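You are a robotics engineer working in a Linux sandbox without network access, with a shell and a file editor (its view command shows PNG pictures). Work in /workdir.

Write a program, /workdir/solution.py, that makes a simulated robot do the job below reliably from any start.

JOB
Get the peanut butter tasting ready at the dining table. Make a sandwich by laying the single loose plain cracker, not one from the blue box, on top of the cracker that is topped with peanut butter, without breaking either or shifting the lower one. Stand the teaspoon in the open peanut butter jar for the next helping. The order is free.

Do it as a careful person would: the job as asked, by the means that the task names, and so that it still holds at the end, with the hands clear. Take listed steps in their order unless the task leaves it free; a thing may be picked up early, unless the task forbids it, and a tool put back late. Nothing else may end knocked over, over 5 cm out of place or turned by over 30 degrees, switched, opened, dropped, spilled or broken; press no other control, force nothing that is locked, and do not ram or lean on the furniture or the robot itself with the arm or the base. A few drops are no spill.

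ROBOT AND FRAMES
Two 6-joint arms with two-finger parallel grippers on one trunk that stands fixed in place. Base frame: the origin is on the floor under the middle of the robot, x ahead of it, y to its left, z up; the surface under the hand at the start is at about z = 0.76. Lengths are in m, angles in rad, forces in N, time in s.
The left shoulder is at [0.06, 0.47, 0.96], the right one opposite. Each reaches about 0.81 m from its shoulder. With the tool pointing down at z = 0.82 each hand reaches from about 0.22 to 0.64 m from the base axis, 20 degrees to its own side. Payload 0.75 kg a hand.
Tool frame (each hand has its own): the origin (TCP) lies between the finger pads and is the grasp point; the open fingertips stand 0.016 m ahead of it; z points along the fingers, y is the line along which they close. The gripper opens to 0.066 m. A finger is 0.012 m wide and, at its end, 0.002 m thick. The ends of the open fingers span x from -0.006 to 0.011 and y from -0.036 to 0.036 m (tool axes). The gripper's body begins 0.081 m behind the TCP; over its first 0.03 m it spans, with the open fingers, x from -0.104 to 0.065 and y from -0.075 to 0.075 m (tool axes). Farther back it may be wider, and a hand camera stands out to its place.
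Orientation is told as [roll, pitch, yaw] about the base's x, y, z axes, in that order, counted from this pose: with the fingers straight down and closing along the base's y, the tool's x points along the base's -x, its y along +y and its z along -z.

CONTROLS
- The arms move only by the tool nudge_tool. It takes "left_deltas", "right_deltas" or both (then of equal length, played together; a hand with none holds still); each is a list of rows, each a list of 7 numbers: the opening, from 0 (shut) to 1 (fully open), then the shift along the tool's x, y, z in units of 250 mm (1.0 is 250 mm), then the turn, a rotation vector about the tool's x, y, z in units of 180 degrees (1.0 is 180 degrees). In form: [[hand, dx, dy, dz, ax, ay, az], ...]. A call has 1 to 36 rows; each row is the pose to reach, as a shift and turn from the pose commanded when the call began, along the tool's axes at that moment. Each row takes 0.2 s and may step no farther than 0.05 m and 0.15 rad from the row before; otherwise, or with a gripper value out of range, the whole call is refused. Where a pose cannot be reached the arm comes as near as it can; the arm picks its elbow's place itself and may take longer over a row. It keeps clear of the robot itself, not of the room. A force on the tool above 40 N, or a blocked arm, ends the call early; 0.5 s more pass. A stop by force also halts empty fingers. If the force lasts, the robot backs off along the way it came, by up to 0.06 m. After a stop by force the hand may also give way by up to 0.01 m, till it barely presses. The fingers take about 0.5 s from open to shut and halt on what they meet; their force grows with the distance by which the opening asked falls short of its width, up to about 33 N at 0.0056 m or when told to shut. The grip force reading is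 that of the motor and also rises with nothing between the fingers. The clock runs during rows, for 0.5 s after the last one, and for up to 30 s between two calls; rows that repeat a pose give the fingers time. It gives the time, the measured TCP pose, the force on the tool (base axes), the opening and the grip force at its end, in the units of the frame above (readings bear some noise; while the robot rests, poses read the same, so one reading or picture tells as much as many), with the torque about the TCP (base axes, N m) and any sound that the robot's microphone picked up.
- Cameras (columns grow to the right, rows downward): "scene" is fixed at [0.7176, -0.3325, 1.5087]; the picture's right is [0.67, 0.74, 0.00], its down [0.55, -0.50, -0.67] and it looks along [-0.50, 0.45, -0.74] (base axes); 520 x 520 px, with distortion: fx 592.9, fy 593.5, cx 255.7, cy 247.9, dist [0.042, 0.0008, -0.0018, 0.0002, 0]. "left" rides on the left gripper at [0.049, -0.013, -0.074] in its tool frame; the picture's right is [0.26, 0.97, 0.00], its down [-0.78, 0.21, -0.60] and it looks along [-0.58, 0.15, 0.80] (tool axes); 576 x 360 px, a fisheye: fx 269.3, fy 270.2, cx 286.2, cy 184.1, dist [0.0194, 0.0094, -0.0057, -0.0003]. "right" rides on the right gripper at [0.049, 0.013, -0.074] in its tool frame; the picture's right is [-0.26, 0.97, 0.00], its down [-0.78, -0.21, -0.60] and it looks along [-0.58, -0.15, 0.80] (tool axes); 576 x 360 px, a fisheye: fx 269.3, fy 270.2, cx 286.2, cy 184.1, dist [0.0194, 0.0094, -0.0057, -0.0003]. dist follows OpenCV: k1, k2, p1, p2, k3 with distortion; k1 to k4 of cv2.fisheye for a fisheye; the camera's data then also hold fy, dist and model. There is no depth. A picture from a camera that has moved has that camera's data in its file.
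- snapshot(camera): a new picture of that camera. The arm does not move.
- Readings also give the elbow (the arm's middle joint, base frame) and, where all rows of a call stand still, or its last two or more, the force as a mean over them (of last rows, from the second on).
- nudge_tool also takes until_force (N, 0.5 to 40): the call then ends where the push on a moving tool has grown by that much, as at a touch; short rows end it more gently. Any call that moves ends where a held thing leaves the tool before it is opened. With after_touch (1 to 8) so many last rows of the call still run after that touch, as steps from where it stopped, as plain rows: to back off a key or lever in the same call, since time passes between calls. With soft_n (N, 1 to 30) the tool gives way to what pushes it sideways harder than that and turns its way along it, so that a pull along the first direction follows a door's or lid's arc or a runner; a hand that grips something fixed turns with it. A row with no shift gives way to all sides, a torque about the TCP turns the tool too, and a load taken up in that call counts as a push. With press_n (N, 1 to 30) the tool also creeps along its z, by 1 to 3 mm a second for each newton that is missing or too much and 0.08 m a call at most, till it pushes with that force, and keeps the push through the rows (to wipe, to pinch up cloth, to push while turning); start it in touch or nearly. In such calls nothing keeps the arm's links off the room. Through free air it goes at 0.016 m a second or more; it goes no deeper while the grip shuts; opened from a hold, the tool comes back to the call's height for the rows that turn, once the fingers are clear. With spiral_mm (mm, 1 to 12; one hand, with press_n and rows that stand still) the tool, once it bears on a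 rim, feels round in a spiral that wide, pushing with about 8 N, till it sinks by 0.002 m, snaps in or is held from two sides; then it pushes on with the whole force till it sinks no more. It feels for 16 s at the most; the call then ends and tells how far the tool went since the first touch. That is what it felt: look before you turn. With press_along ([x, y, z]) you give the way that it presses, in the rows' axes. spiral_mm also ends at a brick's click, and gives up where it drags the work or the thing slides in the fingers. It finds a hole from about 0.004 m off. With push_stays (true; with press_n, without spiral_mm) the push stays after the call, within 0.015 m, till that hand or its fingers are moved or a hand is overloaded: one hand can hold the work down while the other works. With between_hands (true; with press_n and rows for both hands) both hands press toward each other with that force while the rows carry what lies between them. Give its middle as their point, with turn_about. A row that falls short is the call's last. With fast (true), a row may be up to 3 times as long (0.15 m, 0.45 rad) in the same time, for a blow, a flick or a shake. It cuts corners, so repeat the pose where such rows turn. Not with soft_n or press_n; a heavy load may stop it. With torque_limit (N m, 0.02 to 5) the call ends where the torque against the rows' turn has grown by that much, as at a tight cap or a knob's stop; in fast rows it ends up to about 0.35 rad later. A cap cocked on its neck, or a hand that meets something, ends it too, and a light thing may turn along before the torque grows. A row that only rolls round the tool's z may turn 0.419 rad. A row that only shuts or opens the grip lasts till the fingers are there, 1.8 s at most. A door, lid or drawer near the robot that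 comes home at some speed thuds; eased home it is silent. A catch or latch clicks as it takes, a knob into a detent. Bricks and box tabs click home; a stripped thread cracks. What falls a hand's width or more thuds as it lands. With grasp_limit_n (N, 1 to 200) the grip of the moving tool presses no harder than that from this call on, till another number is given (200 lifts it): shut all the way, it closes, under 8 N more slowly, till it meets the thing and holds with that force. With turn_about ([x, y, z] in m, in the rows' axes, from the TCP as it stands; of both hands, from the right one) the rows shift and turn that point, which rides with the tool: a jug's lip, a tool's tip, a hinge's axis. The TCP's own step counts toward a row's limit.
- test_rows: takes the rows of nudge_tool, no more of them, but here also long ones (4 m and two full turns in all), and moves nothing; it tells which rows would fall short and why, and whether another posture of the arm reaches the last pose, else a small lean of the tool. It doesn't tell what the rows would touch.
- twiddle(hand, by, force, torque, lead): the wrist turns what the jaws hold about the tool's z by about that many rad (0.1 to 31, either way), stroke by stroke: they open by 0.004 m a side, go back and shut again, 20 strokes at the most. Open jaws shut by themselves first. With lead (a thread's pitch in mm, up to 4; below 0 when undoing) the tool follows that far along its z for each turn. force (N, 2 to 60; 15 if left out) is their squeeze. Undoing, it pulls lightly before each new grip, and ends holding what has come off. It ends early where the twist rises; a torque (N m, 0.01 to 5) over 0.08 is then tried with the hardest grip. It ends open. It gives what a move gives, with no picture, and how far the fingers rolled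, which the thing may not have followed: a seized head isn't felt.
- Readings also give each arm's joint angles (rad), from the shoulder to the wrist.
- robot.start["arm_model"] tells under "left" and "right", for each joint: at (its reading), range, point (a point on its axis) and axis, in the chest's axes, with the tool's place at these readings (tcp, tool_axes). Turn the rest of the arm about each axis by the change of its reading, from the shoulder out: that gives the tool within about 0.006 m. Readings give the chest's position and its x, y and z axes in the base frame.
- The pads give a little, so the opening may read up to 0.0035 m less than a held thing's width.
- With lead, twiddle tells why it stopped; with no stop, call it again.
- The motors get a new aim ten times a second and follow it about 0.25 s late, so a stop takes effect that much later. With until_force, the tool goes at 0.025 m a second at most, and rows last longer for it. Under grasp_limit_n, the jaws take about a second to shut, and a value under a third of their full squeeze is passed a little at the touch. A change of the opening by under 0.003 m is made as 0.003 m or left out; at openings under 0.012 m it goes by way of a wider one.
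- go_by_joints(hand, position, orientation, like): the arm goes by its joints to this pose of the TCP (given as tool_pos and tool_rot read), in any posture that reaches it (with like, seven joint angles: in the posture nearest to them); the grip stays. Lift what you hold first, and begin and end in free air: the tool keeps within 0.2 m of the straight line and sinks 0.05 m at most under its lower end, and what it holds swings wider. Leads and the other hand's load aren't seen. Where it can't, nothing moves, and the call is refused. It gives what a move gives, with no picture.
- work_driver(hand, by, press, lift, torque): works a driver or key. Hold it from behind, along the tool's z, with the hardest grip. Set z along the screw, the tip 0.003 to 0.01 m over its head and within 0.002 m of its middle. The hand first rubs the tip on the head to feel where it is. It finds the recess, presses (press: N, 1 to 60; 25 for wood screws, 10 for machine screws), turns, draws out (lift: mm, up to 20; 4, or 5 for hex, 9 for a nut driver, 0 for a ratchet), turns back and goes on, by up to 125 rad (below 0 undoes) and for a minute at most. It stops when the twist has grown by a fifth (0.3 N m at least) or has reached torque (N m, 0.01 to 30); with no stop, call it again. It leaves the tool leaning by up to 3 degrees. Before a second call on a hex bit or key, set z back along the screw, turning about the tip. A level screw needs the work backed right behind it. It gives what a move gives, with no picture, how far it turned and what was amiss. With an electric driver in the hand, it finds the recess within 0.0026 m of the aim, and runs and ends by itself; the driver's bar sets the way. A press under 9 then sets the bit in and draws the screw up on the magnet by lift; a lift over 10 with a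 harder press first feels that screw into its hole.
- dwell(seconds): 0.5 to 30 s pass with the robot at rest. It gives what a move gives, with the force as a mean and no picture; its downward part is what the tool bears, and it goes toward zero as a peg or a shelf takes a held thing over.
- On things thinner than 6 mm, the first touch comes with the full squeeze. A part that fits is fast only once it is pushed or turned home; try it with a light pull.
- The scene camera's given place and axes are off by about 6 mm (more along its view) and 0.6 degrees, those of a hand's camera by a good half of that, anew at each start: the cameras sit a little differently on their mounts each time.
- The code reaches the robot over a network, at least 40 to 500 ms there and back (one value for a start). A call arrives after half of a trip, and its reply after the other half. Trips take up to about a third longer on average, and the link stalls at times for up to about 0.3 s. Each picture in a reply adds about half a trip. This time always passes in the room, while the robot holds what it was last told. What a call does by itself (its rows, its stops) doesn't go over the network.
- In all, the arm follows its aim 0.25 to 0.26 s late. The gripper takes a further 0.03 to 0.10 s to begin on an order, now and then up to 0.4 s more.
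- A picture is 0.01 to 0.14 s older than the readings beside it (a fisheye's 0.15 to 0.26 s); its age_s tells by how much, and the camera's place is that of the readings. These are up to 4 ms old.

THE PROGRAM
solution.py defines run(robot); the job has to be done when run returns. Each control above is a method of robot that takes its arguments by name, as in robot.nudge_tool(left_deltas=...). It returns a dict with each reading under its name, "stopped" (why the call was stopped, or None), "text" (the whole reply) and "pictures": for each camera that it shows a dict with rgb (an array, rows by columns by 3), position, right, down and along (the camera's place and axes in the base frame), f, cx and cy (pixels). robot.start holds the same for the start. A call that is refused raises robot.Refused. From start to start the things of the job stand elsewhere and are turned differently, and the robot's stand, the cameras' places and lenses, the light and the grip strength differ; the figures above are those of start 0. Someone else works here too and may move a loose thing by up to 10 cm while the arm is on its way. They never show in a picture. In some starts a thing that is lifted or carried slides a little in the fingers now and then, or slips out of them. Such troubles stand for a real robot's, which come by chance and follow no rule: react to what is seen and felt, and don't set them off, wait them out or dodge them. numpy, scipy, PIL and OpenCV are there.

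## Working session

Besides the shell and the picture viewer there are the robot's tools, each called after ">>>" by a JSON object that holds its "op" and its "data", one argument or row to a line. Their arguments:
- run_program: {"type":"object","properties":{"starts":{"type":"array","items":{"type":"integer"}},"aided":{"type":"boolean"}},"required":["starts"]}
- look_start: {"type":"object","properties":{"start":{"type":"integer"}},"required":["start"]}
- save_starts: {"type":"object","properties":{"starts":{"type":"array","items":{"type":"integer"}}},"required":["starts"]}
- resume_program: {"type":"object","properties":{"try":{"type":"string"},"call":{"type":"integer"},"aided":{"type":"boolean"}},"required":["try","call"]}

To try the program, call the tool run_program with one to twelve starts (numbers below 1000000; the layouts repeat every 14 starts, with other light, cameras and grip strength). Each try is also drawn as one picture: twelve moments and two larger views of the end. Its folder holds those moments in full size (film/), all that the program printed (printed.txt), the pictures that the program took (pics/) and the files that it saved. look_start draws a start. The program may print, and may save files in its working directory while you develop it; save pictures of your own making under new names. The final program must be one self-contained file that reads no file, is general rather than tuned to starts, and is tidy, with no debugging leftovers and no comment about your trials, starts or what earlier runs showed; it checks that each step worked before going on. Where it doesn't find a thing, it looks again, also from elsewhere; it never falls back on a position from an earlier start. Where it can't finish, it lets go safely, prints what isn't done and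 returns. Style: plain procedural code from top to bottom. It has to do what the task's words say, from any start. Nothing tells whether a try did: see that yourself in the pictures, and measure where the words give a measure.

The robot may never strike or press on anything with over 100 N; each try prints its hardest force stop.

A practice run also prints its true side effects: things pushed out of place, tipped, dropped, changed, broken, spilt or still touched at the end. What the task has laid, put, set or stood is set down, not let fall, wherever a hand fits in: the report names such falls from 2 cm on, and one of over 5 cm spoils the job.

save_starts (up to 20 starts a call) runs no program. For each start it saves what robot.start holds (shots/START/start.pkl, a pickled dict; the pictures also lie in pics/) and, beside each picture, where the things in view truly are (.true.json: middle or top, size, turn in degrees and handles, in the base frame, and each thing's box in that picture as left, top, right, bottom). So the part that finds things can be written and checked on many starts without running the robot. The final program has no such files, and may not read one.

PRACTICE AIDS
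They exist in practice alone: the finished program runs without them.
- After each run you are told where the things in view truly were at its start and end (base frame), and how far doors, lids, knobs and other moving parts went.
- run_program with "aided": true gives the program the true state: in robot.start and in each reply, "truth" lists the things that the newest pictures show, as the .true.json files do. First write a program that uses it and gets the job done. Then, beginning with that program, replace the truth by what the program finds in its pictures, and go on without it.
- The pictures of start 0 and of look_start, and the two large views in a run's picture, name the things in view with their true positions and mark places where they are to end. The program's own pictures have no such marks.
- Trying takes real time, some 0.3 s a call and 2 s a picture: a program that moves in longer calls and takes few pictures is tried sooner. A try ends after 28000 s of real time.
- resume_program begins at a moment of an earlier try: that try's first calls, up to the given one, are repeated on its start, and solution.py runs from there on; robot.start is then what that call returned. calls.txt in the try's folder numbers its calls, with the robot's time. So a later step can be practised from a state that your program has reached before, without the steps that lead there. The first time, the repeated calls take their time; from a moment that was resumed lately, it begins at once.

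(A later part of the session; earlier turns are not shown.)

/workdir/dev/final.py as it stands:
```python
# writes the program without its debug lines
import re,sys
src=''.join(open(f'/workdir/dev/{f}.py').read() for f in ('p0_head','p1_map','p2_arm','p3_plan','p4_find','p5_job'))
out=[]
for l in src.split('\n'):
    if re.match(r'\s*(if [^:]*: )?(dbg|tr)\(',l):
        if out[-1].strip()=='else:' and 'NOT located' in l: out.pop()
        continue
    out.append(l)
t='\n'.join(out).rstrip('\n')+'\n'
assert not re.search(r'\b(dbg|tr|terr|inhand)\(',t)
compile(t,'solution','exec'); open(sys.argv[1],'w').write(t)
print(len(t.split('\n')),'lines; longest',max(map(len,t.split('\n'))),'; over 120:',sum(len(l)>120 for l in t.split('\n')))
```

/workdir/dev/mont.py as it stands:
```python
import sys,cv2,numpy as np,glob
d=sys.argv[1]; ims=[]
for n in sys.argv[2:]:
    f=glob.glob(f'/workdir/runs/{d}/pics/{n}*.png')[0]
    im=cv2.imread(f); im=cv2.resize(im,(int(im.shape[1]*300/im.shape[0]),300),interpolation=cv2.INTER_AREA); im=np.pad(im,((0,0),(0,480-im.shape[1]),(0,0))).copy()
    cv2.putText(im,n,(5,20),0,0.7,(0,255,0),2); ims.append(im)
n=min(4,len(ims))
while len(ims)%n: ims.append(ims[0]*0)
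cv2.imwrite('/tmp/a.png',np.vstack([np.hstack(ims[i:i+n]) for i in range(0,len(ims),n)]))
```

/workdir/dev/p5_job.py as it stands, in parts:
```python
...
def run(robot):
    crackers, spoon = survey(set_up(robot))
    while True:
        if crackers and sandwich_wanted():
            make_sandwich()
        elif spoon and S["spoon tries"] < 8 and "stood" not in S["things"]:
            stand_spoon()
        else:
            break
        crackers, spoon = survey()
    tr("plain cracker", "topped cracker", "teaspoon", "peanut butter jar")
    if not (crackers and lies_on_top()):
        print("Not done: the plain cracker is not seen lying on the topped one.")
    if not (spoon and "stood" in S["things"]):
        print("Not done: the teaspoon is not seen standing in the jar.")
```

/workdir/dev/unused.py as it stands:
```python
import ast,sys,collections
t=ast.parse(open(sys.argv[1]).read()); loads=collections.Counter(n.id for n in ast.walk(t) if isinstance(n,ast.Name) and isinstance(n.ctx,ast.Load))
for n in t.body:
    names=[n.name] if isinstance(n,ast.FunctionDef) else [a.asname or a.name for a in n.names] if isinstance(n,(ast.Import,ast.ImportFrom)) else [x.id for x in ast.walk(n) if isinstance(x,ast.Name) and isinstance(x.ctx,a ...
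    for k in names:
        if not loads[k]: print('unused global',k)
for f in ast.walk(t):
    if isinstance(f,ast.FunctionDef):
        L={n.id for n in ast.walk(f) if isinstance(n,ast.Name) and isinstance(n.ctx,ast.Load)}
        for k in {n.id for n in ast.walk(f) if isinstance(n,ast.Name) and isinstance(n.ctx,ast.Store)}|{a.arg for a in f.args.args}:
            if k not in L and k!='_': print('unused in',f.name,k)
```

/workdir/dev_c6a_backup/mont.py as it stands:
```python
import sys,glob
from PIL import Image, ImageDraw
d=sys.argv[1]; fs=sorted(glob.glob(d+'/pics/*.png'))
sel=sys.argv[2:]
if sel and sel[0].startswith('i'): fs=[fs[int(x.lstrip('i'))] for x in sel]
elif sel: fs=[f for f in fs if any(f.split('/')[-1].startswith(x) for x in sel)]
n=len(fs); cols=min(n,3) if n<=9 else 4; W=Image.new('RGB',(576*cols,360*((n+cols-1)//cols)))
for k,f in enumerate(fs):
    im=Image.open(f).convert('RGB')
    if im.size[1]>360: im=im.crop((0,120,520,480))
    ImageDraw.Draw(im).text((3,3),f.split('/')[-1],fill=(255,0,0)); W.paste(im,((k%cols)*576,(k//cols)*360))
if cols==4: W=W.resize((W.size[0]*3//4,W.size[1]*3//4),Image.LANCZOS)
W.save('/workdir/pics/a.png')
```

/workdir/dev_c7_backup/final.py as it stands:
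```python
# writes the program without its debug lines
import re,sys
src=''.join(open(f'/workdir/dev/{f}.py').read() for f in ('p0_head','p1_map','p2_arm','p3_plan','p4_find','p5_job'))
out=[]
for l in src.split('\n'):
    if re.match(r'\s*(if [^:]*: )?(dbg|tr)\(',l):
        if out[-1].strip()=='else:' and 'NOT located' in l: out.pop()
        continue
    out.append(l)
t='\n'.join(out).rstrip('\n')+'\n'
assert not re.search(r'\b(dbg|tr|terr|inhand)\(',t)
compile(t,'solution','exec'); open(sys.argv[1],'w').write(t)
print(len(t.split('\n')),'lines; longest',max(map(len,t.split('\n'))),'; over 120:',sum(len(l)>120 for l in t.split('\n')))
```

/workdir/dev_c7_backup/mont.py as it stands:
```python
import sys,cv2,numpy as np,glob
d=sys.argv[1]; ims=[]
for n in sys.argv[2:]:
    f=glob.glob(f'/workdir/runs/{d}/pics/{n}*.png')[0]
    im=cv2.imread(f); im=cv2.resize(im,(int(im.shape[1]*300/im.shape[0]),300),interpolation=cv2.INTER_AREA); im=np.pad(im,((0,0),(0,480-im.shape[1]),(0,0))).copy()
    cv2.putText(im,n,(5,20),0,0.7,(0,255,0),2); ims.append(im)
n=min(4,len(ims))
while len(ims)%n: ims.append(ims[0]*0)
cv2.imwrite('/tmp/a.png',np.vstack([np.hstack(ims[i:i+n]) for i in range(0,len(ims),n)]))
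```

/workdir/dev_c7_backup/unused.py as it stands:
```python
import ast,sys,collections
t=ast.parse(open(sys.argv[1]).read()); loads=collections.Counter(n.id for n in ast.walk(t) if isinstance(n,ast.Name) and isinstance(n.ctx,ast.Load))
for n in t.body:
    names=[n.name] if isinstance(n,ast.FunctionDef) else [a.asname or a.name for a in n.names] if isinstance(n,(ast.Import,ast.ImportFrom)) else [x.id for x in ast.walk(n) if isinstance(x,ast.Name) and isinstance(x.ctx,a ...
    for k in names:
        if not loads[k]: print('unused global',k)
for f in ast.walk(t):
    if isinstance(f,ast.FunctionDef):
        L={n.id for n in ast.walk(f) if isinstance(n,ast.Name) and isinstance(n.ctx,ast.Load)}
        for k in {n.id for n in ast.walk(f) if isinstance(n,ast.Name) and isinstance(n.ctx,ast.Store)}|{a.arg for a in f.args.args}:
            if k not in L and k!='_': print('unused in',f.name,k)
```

>>> {"op": "run_program", "data": {
  "starts": [115,20,21,23],
  "aided": true
}}

```text
start 115: the program ran to its end; ended at 354 s after 171 calls; force stops 0; side effects: none; picture: runs/038_start115/film.png
truly, at the start (base frame, m): plain cracker middle [0.36, -0.122, 0.762], turned 96.0 degrees; topped cracker middle [0.538, -0.183, 0.762], turned -46.0 degrees; teaspoon middle [0.28, 0.013, 0.767], turned -83.0 degrees; peanut butter jar middle [0.385, 0.104, 0.808], turned 163.0 degrees; peanut butter dollop middle [0.539, -0.184, 0.769]; browning dial middle [0.42, -0.507, 0.809], turned to 100.0 degrees (shut 0.0, open 250.0); mini pumpkin middle [0.44, -0.578, 0.957], turned -160.0 degrees; snack plate middle [0.615, 0.235, 0.77], turned 180.0 degrees; jar lid middle [0.649, -0.106, 0.77], turned 180.0 degrees
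truly, at the end (base frame, m): plain cracker middle [0.542, -0.184, 0.778], turned 134.0 degrees; topped cracker middle [0.538, -0.183, 0.762], turned -46.0 degrees; teaspoon middle [0.28, 0.013, 0.767], turned -83.0 degrees; peanut butter jar middle [0.385, 0.104, 0.808], turned 163.0 degrees; mini pumpkin middle [0.44, -0.578, 0.957], turned -160.0 degrees; browning dial middle [0.42, -0.507, 0.809], turned to 100.0 degrees (shut 0.0, open 250.0); frozen button middle [0.493, -0.524, 0.837], slid to -0.0 (shut 0.0, open 0.002); silk flower bunch middle [0.424, -0.705, 1.049], turned 180.0 degrees; reheat button middle [0.493, -0.524, 0.813], slid to -0.0 (shut 0.0, open 0.002); toaster lever middle [0.442, -0.628, 0.865], slid to -0.0 (shut 0.0, open 0.06)
truly, parts that move: browning dial turns from 0 (shut) to 250 (open) degrees: 100 at the start, 100 to 100 on the way, 100 at the end; frozen button slides from 0 (shut) to 2 (open) mm: -0 at the start, -0 to -0 on the way, -0 at the end; reheat button slides from 0 (shut) to 2 (open) mm: -0 at the start, -0 to -0 on the way, -0 at the end; toaster lever slides from 0 (shut) to 60 (open) mm: -0 at the start, -0 to -0 on the way, -0 at the end; cancel button slides from 0 (shut) to 2 (open) mm: -0 at the start, -0 to -0 on the way, -0 at the end
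Not done: the teaspoon is not seen standing in the jar.

start 20: the program ran to its end; ended at 204 s after 114 calls; force stops 0; side effects: none; picture: runs/038_start20/film.png
truly, at the start (base frame, m): plain cracker middle [0.422, -0.253, 0.762], turned -106.0 degrees; topped cracker middle [0.499, -0.282, 0.762], turned -55.0 degrees; teaspoon middle [0.287, 0.065, 0.767], turned 55.0 degrees; peanut butter jar middle [0.333, -0.091, 0.808], turned 29.0 degrees; peanut butter dollop middle [0.499, -0.283, 0.769]; mini pumpkin middle [0.39, -0.628, 0.957], turned -160.0 degrees; browning dial middle [0.37, -0.557, 0.809], turned to 100.0 degrees (shut 0.0, open 250.0); snack plate middle [0.565, 0.185, 0.77], turned 180.0 degrees; frozen button middle [0.443, -0.574, 0.837], slid to -0.0 (shut 0.0, open 0.002); reheat button middle [0.443, -0.574, 0.813], slid to -0.0 (shut 0.0, open 0.002)
truly, at the end (base frame, m): plain cracker middle [0.502, -0.281, 0.778], turned -146.0 degrees; topped cracker middle [0.499, -0.283, 0.762], turned -55.0 degrees; teaspoon middle [0.287, 0.065, 0.767], turned 55.0 degrees; peanut butter jar middle [0.333, -0.091, 0.808], turned 29.0 degrees; mini pumpkin middle [0.39, -0.628, 0.957], turned -160.0 degrees; browning dial middle [0.37, -0.557, 0.809], turned to 100.0 degrees (shut 0.0, open 250.0); frozen button middle [0.443, -0.574, 0.837], slid to -0.0 (shut 0.0, open 0.002); mug middle [0.54, 0.365, 0.807], turned -160.0 degrees; reheat button middle [0.443, -0.574, 0.813], slid to -0.0 (shut 0.0, open 0.002); silk flower bunch middle [0.374, -0.755, 1.049], turned 180.0 degrees; cancel button middle [0.443, -0.574, 0.789], slid to -0.0 (shut 0.0, open 0.002); toaster lever middle [0.392, -0.678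, 0.865], slid to -0.0 (shut 0.0, open 0.06)
truly, parts that move: browning dial turns from 0 (shut) to 250 (open) degrees: 100 at the start, 100 to 100 on the way, 100 at the end; frozen button slides from 0 (shut) to 2 (open) mm: -0 at the start, -0 to -0 on the way, -0 at the end; reheat button slides from 0 (shut) to 2 (open) mm: -0 at the start, -0 to -0 on the way, -0 at the end; cancel button slides from 0 (shut) to 2 (open) mm: -0 at the start, -0 to -0 on the way, -0 at the end; toaster lever slides from 0 (shut) to 60 (open) mm: -0 at the start, -0 to -0 on the way, -0 at the end
Not done: the teaspoon is not seen standing in the jar.

start 21: the program ran to its end; ended at 255 s after 134 calls; force stops 0; side effects: none; picture: runs/038_start21/film.png
truly, at the start (base frame, m): plain cracker middle [0.333, -0.039, 0.762], turned -18.0 degrees; topped cracker middle [0.49, -0.153, 0.762], turned -43.0 degrees; teaspoon middle [0.311, 0.096, 0.767], turned -180.0 degrees; peanut butter jar middle [0.432, 0.021, 0.808], turned -16.0 degrees; snack plate middle [0.565, 0.285, 0.77], turned 180.0 degrees; mini pumpkin middle [0.39, -0.528, 0.957], turned -160.0 degrees; peanut butter dollop middle [0.491, -0.154, 0.769]; browning dial middle [0.371, -0.456, 0.809], turned to 100.0 degrees (shut 0.0, open 250.0); jar lid middle [0.599, -0.056, 0.77], turned -180.0 degrees
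truly, at the end (base frame, m): plain cracker middle [0.492, -0.151, 0.778], turned 138.0 degrees; topped cracker middle [0.49, -0.153, 0.762], turned -43.0 degrees; teaspoon middle [0.311, 0.096, 0.767], turned -180.0 degrees; peanut butter jar middle [0.432, 0.021, 0.808], turned -16.0 degrees; mini pumpkin middle [0.39, -0.528, 0.957], turned -160.0 degrees; browning dial middle [0.371, -0.456, 0.809], turned to 100.0 degrees (shut 0.0, open 250.0); silk flower bunch middle [0.374, -0.655, 1.049], turned 180.0 degrees; reheat button middle [0.443, -0.474, 0.813], slid to -0.0 (shut 0.0, open 0.002); toaster lever middle [0.392, -0.577, 0.865], slid to -0.0 (shut 0.0, open 0.06); cancel button middle [0.443, -0.474, 0.789], slid to -0.0 (shut 0.0, open 0.002); vase middle [0.38, -0.649, 0.976], turned 180.0 degrees; toaster middle [0.389, -0.601, 0.841], turned 172.0 degrees; mug middle [0.54, 0.465, 0.807], turned -160.0 degrees
truly, parts that move: browning dial turns from 0 (shut) to 250 (open) degrees: 100 at the start, 100 to 100 on the way, 100 at the end; toaster lever slides from 0 (shut) to 60 (open) mm: -0 at the start, -0 to -0 on the way, -0 at the end; reheat button slides from 0 (shut) to 2 (open) mm: -0 at the start, -0 to -0 on the way, -0 at the end; cancel button slides from 0 (shut) to 2 (open) mm: -0 at the start, -0 to -0 on the way, -0 at the end
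Not done: the teaspoon is not seen standing in the jar.

start 23: the program ran to its end; ended at 264 s after 146 calls; force stops 0; side effects: none; picture: runs/038_start23/film.png
truly, at the start (base frame, m): plain cracker middle [0.339, -0.293, 0.762], turned -169.0 degrees; topped cracker middle [0.548, -0.314, 0.762], turned -54.0 degrees; teaspoon middle [0.379, -0.085, 0.767], turned -65.0 degrees; peanut butter jar middle [0.485, 0.05, 0.808], turned 94.0 degrees; mini pumpkin middle [0.44, -0.578, 0.957], turned -160.0 degrees
truly, at the end (base frame, m): plain cracker middle [0.55, -0.313, 0.778], turned -142.0 degrees; topped cracker middle [0.548, -0.314, 0.762], turned -54.0 degrees; teaspoon middle [0.379, -0.085, 0.767], turned -65.0 degrees; peanut butter jar middle [0.485, 0.05, 0.808], turned 94.0 degrees; mini pumpkin middle [0.44, -0.578, 0.957], turned -160.0 degrees; browning dial middle [0.421, -0.506, 0.809], turned to 100.0 degrees (shut 0.0, open 250.0); silk flower bunch middle [0.424, -0.705, 1.049], turned 180.0 degrees; frozen button middle [0.493, -0.524, 0.837], slid to -0.0 (shut 0.0, open 0.002); toaster lever middle [0.442, -0.627, 0.865], slid to -0.0 (shut 0.0, open 0.06); reheat button middle [0.493, -0.524, 0.813], slid to -0.0 (shut 0.0, open 0.002); vase middle [0.43, -0.699, 0.976], turned 180.0 degrees; cancel button middle [0.493, -0.524, 0.789], slid to -0.0 (shut 0.0, open 0.002); toaster middle [0.439, -0.651, 0.841], turned 172.0 degrees
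truly, parts that move: browning dial turns from 0 (shut) to 250 (open) degrees: 100 at the start, 100 to 100 on the way, 100 at the end; frozen button slides from 0 (shut) to 2 (open) mm: -0 at the start, -0 to -0 on the way, -0 at the end; reheat button slides from 0 (shut) to 2 (open) mm: -0 at the start, -0 to -0 on the way, -0 at the end; toaster lever slides from 0 (shut) to 60 (open) mm: -0 at the start, -0 to -0 on the way, -0 at the end; cancel button slides from 0 (shut) to 2 (open) mm: -0 at the start, -0 to -0 on the way, -0 at the end
Not done: the teaspoon is not seen standing in the jar.
```

```bash
cd /workdir/runs; for d in 038_*; do echo == $d; grep -E "TRUTH plain|before grip|\] grip|PLAN|STOPPED|NO |TRUTH topped" $d/dbg.txt | sed 's/foot_top_z.*//; s/cracker centre=//; s/TRUTH //' | awk '/topped/{ if ($0 ~ last) next } {print}' last="zzz" | cut -c1-90 | paste -sd' ' | sed 's/\[[0-9]*|[0-9]*\] PLAN/\nPLAN/g; s/\[[0-9]*|[0-9]*\]//g' | cut -c1-330; done
```

```text
== 038_start115

PLAN cracker ('right', array([6., 0.])) 
PLAN cracker ('right', array([6., 0.]))  before grip [ 0.3 -0.1 -0.3]  grip 0.0529 6.8 [-0.5 -1.1 -0.7]     STOPPED stopped in row 8 (right hand): the held thing left the tool; the comman  plain [0.289, -0.19, 0.762] yaw=96.0 tilt=0   topped [0.538, -0.183, 0.762] yaw=-46.0 tilt=0  
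PLAN cracker ('right', array([5.7, 0. ]))  before grip [0.1 0.5 0. ]  grip 0.0529 6.8 [0.5 0.8 0.4]  topped [0.538, -0.183, 0.762] yaw=-46.0 tilt=0      STOPPED stopped in row 10 (right hand): the held thing left the tool; the comm  plain [0.515, -0.162, 0.77] yaw=46.0 tilt=17   topped [0.538, -0.183, 0.762] yaw=-46.0 tilt=0  
PLAN cracker ('right', array([315.6, -12. ]))  before grip [ 0.4 -0.6  0.7]  grip 0.0529 4.0 [ 0.7 -0.4  0.7]  topped [0.538, -0.183, 0.762] yaw=-46.0 tilt=0   plain [0.534, -0.182, 0.777] yaw=45.0 tilt=17   topped [0.538, -0.183, 0.762] yaw=-46.0 tilt=0  
PLAN cracker ('right', array([45.2,  0. ]))  before grip [ 0.2 -0.4  1.1]  grip 0.0529 6.8 [ 1.  -0.3  1.8]  topped [0.538, -0.183, 0.762] yaw=-46.0 tilt=0   plain [0.545, -0.188, 0.776] yaw=47.0 tilt=24   topped [0.538, -0.183, 0.762] yaw=-46.0 tilt=0  
PLAN cracker ('right', array([136.3, -24. ]))  before grip [ 0.2 -2.2  1.2]  grip 0.053 5.9 [ 0.5 -2.5  1.4]  topped [0.538, -0.183, 0.762] yaw=-46.0 tilt=0   plain [0.533, -0.184, 0.777] yaw=37.0 tilt=17   topped [0.538, -0.183, 0.762] yaw=-46.0 tilt=0  
PLAN cracker ('right', array([ 38., -12.]))  before grip [ 0.  -0.4  0.2]  grip 0.0529 6.4 [-1.3 -0.6  0.7]  topped [0.538, -0.183, 0.762] yaw=-46.0 tilt=0   plain [0.537, -0.174, 0.777] yaw=129.0 tilt=24   topped [0.538, -0.183, 0.762] yaw=-46.0 tilt=0  
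PLAN cracker ('right', array([128.5,   0. ]))  before grip [-0.6 -0.5  0.4]  grip 0.0529 6.3 [-0.4 -0.4  1.8]  topped [0.538, -0.183, 0.762] yaw=-46.0 tilt=0   plain [0.542, -0.184, 0.778] yaw=134.0 tilt=9   topped [0.538, -0.183, 0.762] yaw=-46.0 tilt=0   plain [0.542, -0.184, 0.778] yaw=134.0 tilt=9   topped [0.538, -0.183, 0.
== 038_start20

PLAN cracker ('right', array([345.,   0.]))  before grip [-0.4 -0.4  0.1]  grip 0.053 5.9 [-0.3 -0.3  0.5]  topped [0.499, -0.282, 0.762] yaw=-55.0 tilt=0   plain [0.496, -0.279, 0.778] yaw=-143.0 tilt=16   topped [0.499, -0.282, 0.762] yaw=-55.0 tilt=0  
PLAN cracker ('right', array([36.5,  0. ]))  before grip [0.  0.4 0.6]  grip 0.053 6.6 [-0.2  0.8  0.5]  topped [0.499, -0.282, 0.762] yaw=-55.0 tilt=0   plain [0.505, -0.288, 0.777] yaw=-145.0 tilt=11   topped [0.499, -0.282, 0.762] yaw=-55.0 tilt=0  
PLAN cracker ('right', array([126.,   0.]))  before grip [ 0.4 -0.6 -1.3]  grip 0.0527 6.7 [ 0.4 -0.6 -1.3]  topped [0.499, -0.282, 0.762] yaw=-55.0 tilt=0   plain [0.495, -0.285, 0.776] yaw=-144.0 tilt=17   topped [0.499, -0.282, 0.762] yaw=-55.0 tilt=0  
PLAN cracker ('right', array([ 36.3, -12. ]))  before grip [0.4 0.6 1.6]  grip 0.053 6.2 [1.3 0.6 2.2]  topped [0.499, -0.282, 0.762] yaw=-55.0 tilt=0   plain [0.501, -0.274, 0.778] yaw=-147.0 tilt=21   topped [0.499, -0.282, 0.762] yaw=-55.0 tilt=0  
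PLAN cracker ('right', array([305.1,   0. ]))  before grip [-0.9  0.8 -1.1]  grip 0.0527 6.5 [-0.5  1.1 -0.7]  topped [0.499, -0.283, 0.762] yaw=-55.0 tilt=0   plain [0.502, -0.281, 0.778] yaw=-146.0 tilt=9   topped [0.499, -0.283, 0.762] yaw=-55.0 tilt=0   plain [0.502, -0.281, 0.778] yaw=-146.0 tilt=9   topped [0.499, -0.283, 
== 038_start21

PLAN cracker ('right', array([342.,  15.]))  before grip [0.4 2.1 0.4]  grip 0.0528 6.6 [0.7 2.7 0.9]  topped [0.49, -0.153, 0.762] yaw=-43.0 tilt=0   plain [0.487, -0.151, 0.777] yaw=46.0 tilt=16   topped [0.49, -0.153, 0.762] yaw=-43.0 tilt=0  
PLAN cracker ('right', array([45.2,  0. ]))  before grip [-1.4  0.3 -1.4]  grip 0.0528 6.0 [-3.   1.1 -1. ]  topped [0.49, -0.153, 0.762] yaw=-43.0 tilt=0   plain [0.494, -0.158, 0.777] yaw=49.0 tilt=10   topped [0.49, -0.153, 0.762] yaw=-43.0 tilt=0  
PLAN cracker ('right', array([319.6,   0. ]))  before grip [-0.4 -0.1  0.5]  grip 0.0528 6.6 [-1.4 -0.8 -0.6]  topped [0.49, -0.153, 0.762] yaw=-43.0 tilt=0   plain [0.487, -0.156, 0.777] yaw=139.0 tilt=17   topped [0.49, -0.153, 0.762] yaw=-43.0 tilt=0  
PLAN cracker ('right', array([49.3,  0. ]))  before grip [2.1 0.1 1.6]  grip 0.0528 6.7 [2.9 0.1 1.8]  topped [0.49, -0.153, 0.762] yaw=-43.0 tilt=0   plain [0.49, -0.145, 0.778] yaw=142.0 tilt=21   topped [0.49, -0.153, 0.762] yaw=-43.0 tilt=0  
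PLAN cracker ('right', array([50.4, 15. ]))  before grip [-1.9 -0.7  0.7]  grip 0.0531 7.0 [-1.  -0.5  1.4]  topped [0.49, -0.153, 0.762] yaw=-43.0 tilt=0   plain [0.492, -0.151, 0.778] yaw=138.0 tilt=9   topped [0.49, -0.153, 0.762] yaw=-43.0 tilt=0   plain [0.492, -0.151, 0.778] yaw=138.0 tilt=9   topped [0.49, -0.153, 0.762] 
== 038_start23

PLAN cracker ('right', array([11.,  0.]))  before grip [-0.3 -0.6  0.4]  grip 0.0528 5.0 [ 0.1 -0.4  0.5]  topped [0.548, -0.314, 0.762] yaw=-54.0 tilt=0      STOPPED stopped in row 8 (right hand): the held thing left the tool; the comman  plain [0.5, -0.347, 0.762] yaw=-143.0 tilt=0   topped [0.548, -0.314, 0.762] yaw=-54.0 til
PLAN cracker ('right', array([36.9,  0. ]))  before grip [-0.4 -0.8  0.1]  grip 0.0528 5.4 [-0.5 -1.9  0.1]  topped [0.548, -0.314, 0.762] yaw=-54.0 tilt=0   plain [0.546, -0.312, 0.778] yaw=-148.0 tilt=16   topped [0.548, -0.314, 0.762] yaw=-54.0 tilt=0  
PLAN cracker ('right', array([ 30.9, -12. ]))  before grip [ 0.6 -1.2  0.4]  grip 0.0528 5.1 [0.3 0.5 1.4]  topped [0.548, -0.314, 0.762] yaw=-54.0 tilt=0   plain [0.554, -0.322, 0.775] yaw=-144.0 tilt=24   topped [0.548, -0.314, 0.762] yaw=-54.0 tilt=0  
PLAN cracker ('right', array([125.2, -24. ]))  before grip [-0.7 -1.2  1.1]  grip 0.0528 5.3 [-0.7 -1.2  1.1]  topped [0.548, -0.314, 0.762] yaw=-55.0 tilt=0   plain [0.543, -0.318, 0.776] yaw=-143.0 tilt=17   topped [0.548, -0.314, 0.762] yaw=-54.0 tilt=0  
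PLAN cracker ('right', array([37.1,  0. ]))  before grip [ 0.2 -0.5  0.9]  grip 0.0528 7.1 [ 0.4 -0.   1.9]  topped [0.548, -0.314, 0.762] yaw=-54.0 tilt=0   plain [0.548, -0.307, 0.778] yaw=-144.0 tilt=21   topped [0.548, -0.314, 0.762] yaw=-54.0 tilt=0  
PLAN cracker ('right', array([38.6,  0. ]))  before grip [-0.4 -0.3 -0.7]  grip 0.053 5.2 [-0.2 -0.6 -0.6]  topped [0.548, -0.314, 0.762] yaw=-54.0 tilt=0   plain [0.55, -0.313, 0.778] yaw=-142.0 tilt=8   topped [0.548, -0.314, 0.762] yaw=-54.0 tilt=0   plain [0.55, -0.313, 0.778] yaw=-142.0 tilt=8   topped [0.548, -0.314, 0.762
```

```bash
cd /workdir/dev; python3 final.py /workdir/solution.py; sed -n 40,70p /workdir/runs/033_start120/calls.txt | paste - - - -; python3 mont.py 033_start120 050 057 059 065 077 081 088 090 095 102 103 117; cp /tmp/a.png /tmp/b.png; python3 mont.py 033_start122 015 024 034 036 046 052 060 068 073 080 088 097
```

```text
1582 lines; longest 120 ; over 120: 0
40 106.4 s nudge_tool	41 114.4 s nudge_tool	42 117.0 s nudge_tool	43 117.1 s snapshot
44 119.1 s nudge_tool	45 119.2 s snapshot	46 121.8 s nudge_tool	47 123.0 s nudge_tool
48 124.2 s nudge_tool	49 125.2 s nudge_tool	50 125.3 s snapshot	51 127.1 s nudge_tool
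52 129.5 s nudge_tool	53 131.3 s nudge_tool	54 133.2 s nudge_tool	55 141.0 s nudge_tool
56 148.9 s nudge_tool	57 151.5 s nudge_tool	58 154.1 s nudge_tool	59 154.2 s snapshot
60 154.4 s snapshot	61 154.9 s snapshot	62 159.4 s nudge_tool	63 159.5 s snapshot
64 159.6 s snapshot	65 168.0 s nudge_tool	66 175.8 s nudge_tool	67 178.5 s nudge_tool
68 178.6 s snapshot	69 181.3 s nudge_tool	70 181.4 s snapshot	
```

View /tmp/b.png

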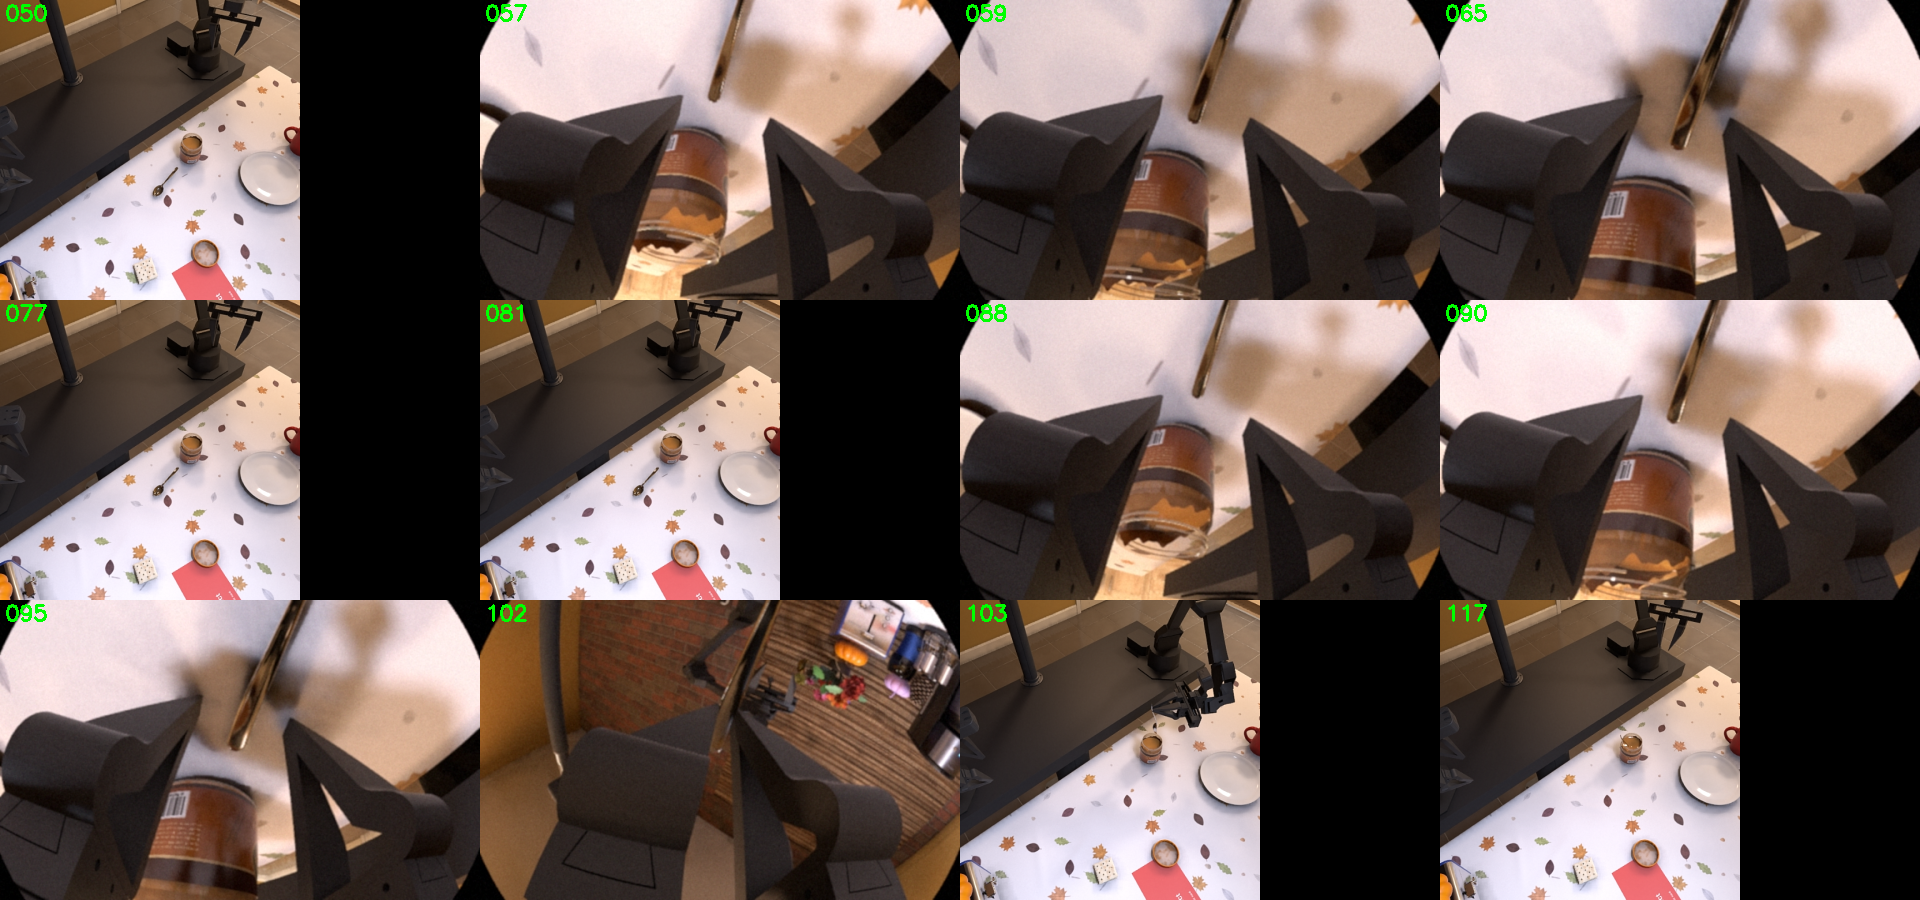

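View /tmp/a.png

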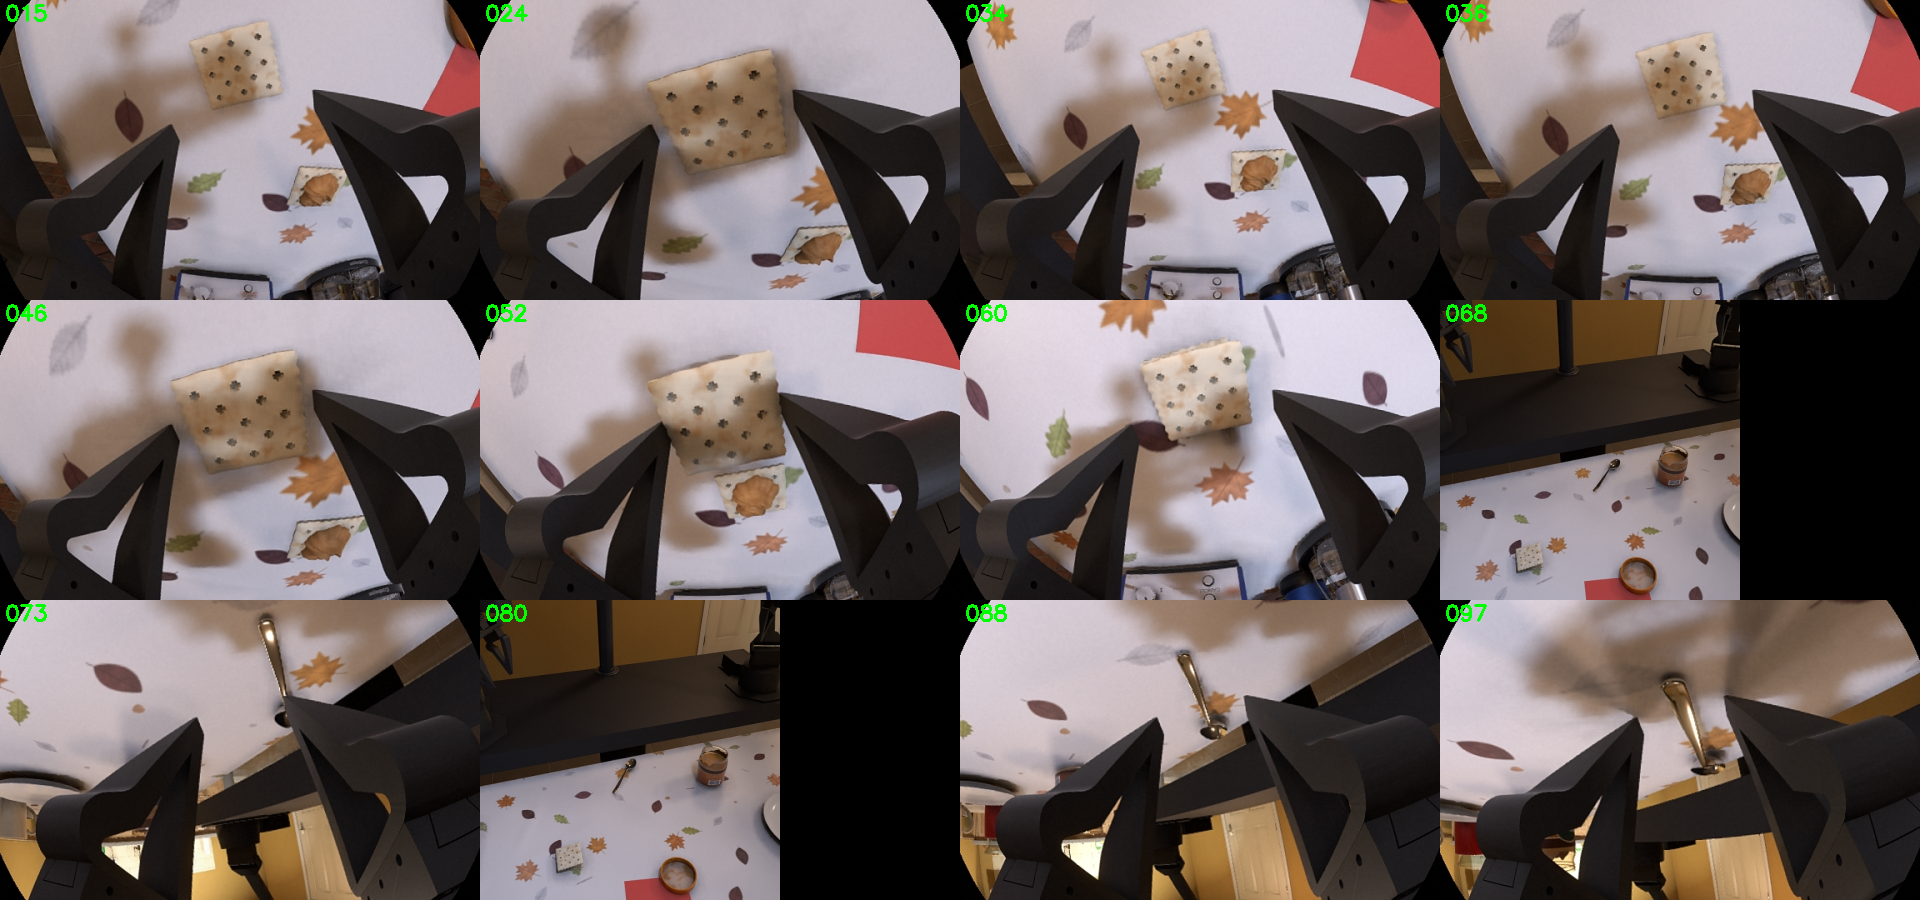

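```bash
cd /workdir; python3 dev/final.py /workdir/solution.py; cp solution.py dev/final_v2.py; diff dev/final_v1.py solution.py; python3 dev/unused.py solution.py; grep -nE "dbg|pickle|open\(|truth|time\." solution.py; cd dev; timeout 550 python3 mock.py 0 42 1 /workdir/solution.py | tail -3
```

```text
1582 lines; longest 120 ; over 120: 0
621c621
<     return middle + (rise - min(cracker[3] / 2, 0.002)) * axes[:, 2] - R @ pinch_point(lean), R
---
>     return middle + (rise - min(cracker[3] / 2, 0.003)) * axes[:, 2] - R @ pinch_point(lean), R
643c643
<     return cracker_grips(hand, np.r_[S["things"]["topped"], DOLLOP_HEIGHT + 0.002, 0, 0], [lean], ("plain", "topped"))
---
>     return cracker_grips(hand, np.r_[S["things"]["topped"], DOLLOP_HEIGHT + 0.003, 0, 0], [lean], ("plain", "topped"))
648c648
<     above = np.r_[S["things"]["topped"], CARRY_AT + 0.002, 0, 0]
---
>     above = np.r_[S["things"]["topped"], CARRY_AT + 0.003, 0, 0]
1220a1221,1228
> def hover(hand, p, R):
>     """Lower the fingertips to this pose in free air and keep them from sinking on."""
>     if not (slide(hand, p, R, 0.02) and settle(hand, p, R, 0.0015) < 0.003):
>         return False
>     ease(hand, 0.4)
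>     return True
> 
> 
1238c1246
< DOLLOP_TOP = np.array([0.0, 0.0025, 0.0])    # the middle of its flat top in the lower cracker's axes
---
> DOLLOP_TOP = np.array([0.001, 0.003, 0.0])   # the middle of its flat top in the lower cracker's axes
1240c1248
< LEVEL, ASKEW = 0.27, 0.6                     # tilts of the upper cracker: fine as it is, still on top
---
> LEVEL, ASKEW = 0.31, 0.6                     # tilts of the upper cracker: fine as it is, still on top
1283,1287c1291
<     if flat and not touch_down(hand, *pose(0.0)):
<         return False
<     if not flat and not (slide(hand, *pose(0.0), 0.02) and settle(hand, *pose(0.0), 0.0015) < 0.003):
<         return False
<     if not still_there(0.005):
---
>     if not ((touch_down if flat else hover)(hand, *pose(0.0)) and still_there(0.005)):
unused global run
37 FAIL {'plain': array([ 0.576, -0.382, -2.53 ,  0.016, -0.025,  0.158]), 'topped': array([ 0.571, -0.383, -0.96 ]), 'jar': array([0.491, 0.121, 1.641]), 'spoon': array([0.606, 0.057, 5.807])} 
    EV moved plain [ 0.313 -0.237] | EV slip [-0.188  0.088] | EV moved topped [ 0.571 -0.383] | EV let go [0.005 0.001] | EV moved spoon [ 0.406 -0.171] | EV moved jar [0.491 0.121] | EV spoon down [ 0.391 -0.001  3.35 ] | EV spoon down [0.543 0.083 1.175] | EV spoon down [0.606 0.057 5.807] | Not done: the teaspoon is not seen standing in the jar.
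38 / 42 calls 90.69047619047619 rows 1156.8095238095239 NO 0
```

```bash
cd /workdir/dev; grep -n "HARD\|argv" mock.py | head -20; (timeout 570 python3 mock.py 0 42 1 /workdir/dev/final_v1.py > /tmp/m1.txt &  timeout 570 python3 mock.py 0 42 1 /workdir/solution.py > /tmp/m2.txt; wait); for f in /tmp/m1.txt /tmp/m2.txt; do grep -A1 FAIL $f | cut -c1-420; tail -1 $f; done
```

```text
3:src=open(sys.argv[4]).read() if len(sys.argv)>4 else ''.join(open(f'/workdir/dev/{f}.py').read() for f in ('p0_head','p1_map','p2_arm','p3_plan','p4_find','p5_job'))
98:    hard=float(sys.argv[3]); W.update({'held':None,'in':False,'move':[k for k in ('plain','topped','jar','spoon') if rng.random()<hard],'slip':2*hard,'wall':th['browning dial']['centre'][1] if 'browning dial' in th else -0.457})
109:with mp.Pool(2) as P: res=P.map(one,range(int(sys.argv[1]),int(sys.argv[2])),1)
5 FAIL {'plain': array([ 0.52 , -0.286,  2.234,  0.016,  0.159,  0.015]), 'topped': array([ 0.519, -0.281, -2.478]), 'jar': array([0.392, 0.043, 1.484]), 'spoon': array([ 0.32 , -0.068,  2.631])} 
    EV moved plain [ 0.372 -0.172] | EV moved topped [ 0.519 -0.281] | EV slip [-0.073  0.085] | EV slip [-0.04   0.054] | EV let go [ 0.    -0.005] | EV moved spoon [0.43  0.084] | EV spoon set [ 0.43   0.084 -0.052] | EV spoon down [0.372 0.067 5.847] | EV spoon down [0.358 0.092 1.346] | EV moved jar [0.392 0.043] | EV spoon down [ 0.277 -0.028  3.547] | EV spoon down [0.294 0.075 1.213] | EV spoon down [0.325 0.0
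12 FAIL {'plain': array([ 0.504, -0.265, -1.012,  0.016, -0.087,  0.135]), 'topped': array([ 0.503, -0.266, -1.012]), 'jar': array([ 0.343, -0.006,  1.257]), 'spoon': array([0.421, 0.032, 4.734])} 
    EV moved plain [ 0.302 -0.145] | EV slip [-0.219  0.152] | EV moved topped [ 0.503 -0.266] | EV let go [0.001 0.001] | EV moved spoon [ 0.333 -0.028] | EV spoon down [ 0.373 -0.039  5.691] | EV spoon down [ 0.445 -0.067  2.552] | EV spoon down [ 0.464 -0.066  2.155] | EV spoon down [ 0.488 -0.009  1.621] | EV spoon down [ 0.505 -0.03   5.059] | EV spoon set [ 0.48   0.047 -2.01 ] | EV moved jar [ 0.343 -0.006] | 
35 FAIL {'plain': array([ 0.406, -0.171,  0.82 ,  0.016, -0.1  ,  0.125]), 'topped': array([ 0.403, -0.173, -0.75 ]), 'jar': array([ 0.342,  0.047, -0.279]), 'spoon': array([0.311, 0.096, 3.142])} 
    EV moved plain [ 0.358 -0.022] | EV moved jar [0.342 0.047] | EV slip [-0.131  0.129] | EV moved topped [ 0.403 -0.173] | EV let go [0.004 0.003] | Not done: the teaspoon is not seen standing in the jar.
39 / 42 calls 83.69047619047619 rows 1074.3095238095239 NO 0
5 FAIL {'plain': array([ 0.519, -0.287,  2.234,  0.016,  0.16 , -0.001]), 'topped': array([ 0.519, -0.281, -2.478]), 'jar': array([0.392, 0.043, 1.484]), 'spoon': array([ 0.32 , -0.068,  2.631])} 
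    EV moved plain [ 0.372 -0.172] | EV moved topped [ 0.519 -0.281] | EV slip [-0.073  0.085] | EV slip [-0.041  0.054] | EV let go [-0.    -0.006] | EV moved spoon [0.43  0.084] | EV spoon set [ 0.43   0.084 -0.052] | EV spoon down [0.372 0.067 5.847] | EV spoon down [0.358 0.092 1.346] | EV moved jar [0.392 0.043] | EV spoon down [ 0.277 -0.028  3.547] | EV spoon down [0.294 0.075 1.213] | EV spoon down [0.325 0.0
12 FAIL {'plain': array([ 0.505, -0.265, -1.012,  0.016, -0.013,  0.159]), 'topped': array([ 0.503, -0.266, -1.012]), 'jar': array([ 0.343, -0.006,  1.257]), 'spoon': array([0.421, 0.032, 4.734])} 
    EV moved plain [ 0.302 -0.145] | EV slip [-0.219  0.152] | EV moved topped [ 0.503 -0.266] | EV let go [0.002 0.   ] | EV moved spoon [ 0.333 -0.028] | EV spoon down [ 0.373 -0.039  5.691] | EV spoon down [ 0.445 -0.067  2.552] | EV spoon down [ 0.464 -0.066  2.155] | EV spoon down [ 0.488 -0.009  1.621] | EV spoon down [ 0.505 -0.03   5.059] | EV spoon set [ 0.48   0.047 -2.01 ] | EV moved jar [ 0.343 -0.006] | 
35 FAIL {'plain': array([ 0.405, -0.168,  0.82 ,  0.016, -0.146,  0.065]), 'topped': array([ 0.403, -0.173, -0.75 ]), 'jar': array([ 0.342,  0.047, -0.279]), 'spoon': array([0.311, 0.096, 3.142])} 
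    EV moved plain [ 0.358 -0.022] | EV moved jar [0.342 0.047] | EV slip [-0.131  0.129] | EV moved topped [ 0.403 -0.173] | EV let go [0.004 0.005] | EV let go [0.002 0.005] | Not done: the teaspoon is not seen standing in the jar.
37 FAIL {'plain': array([ 0.576, -0.382, -2.53 ,  0.016, -0.025,  0.158]), 'topped': array([ 0.571, -0.383, -0.96 ]), 'jar': array([0.491, 0.121, 1.641]), 'spoon': array([0.606, 0.057, 5.807])} 
    EV moved plain [ 0.313 -0.237] | EV slip [-0.188  0.088] | EV moved topped [ 0.571 -0.383] | EV let go [0.005 0.001] | EV moved spoon [ 0.406 -0.171] | EV moved jar [0.491 0.121] | EV spoon down [ 0.391 -0.001  3.35 ] | EV spoon down [0.543 0.083 1.175] | EV spoon down [0.606 0.057 5.807] | Not done: the teaspoon is not seen standing in the jar.
38 / 42 calls 90.69047619047619 rows 1156.8095238095239 NO 0
```

```bash
cd /workdir/dev; sed -i 's/S\["spoon tries"\] < 8/S["spoon tries"] < 12/' p5_job.py; python3 final.py /workdir/solution.py; cp ../solution.py final_v2.py; python3 mock.py 0 14 0 /workdir/solution.py | tail -1; grep -n '"spoon tries"' ../solution.py
```

```text
1582 lines; longest 120 ; over 120: 0
14 / 14 calls 45.57142857142857 rows 556.3571428571429 NO 0
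1481:    S["spoon tries"] += 1
1512:              "tried": [], "cracker tries": 0, "spoon tries": 0, "lays": 0})
1546:    return sight("jar", cams, 0.13 if S["spoon tries"] else None) is not None and sight("spoon", cams) is not None
1573:        elif spoon and S["spoon tries"] < 12 and "stood" not in S["things"]:
```

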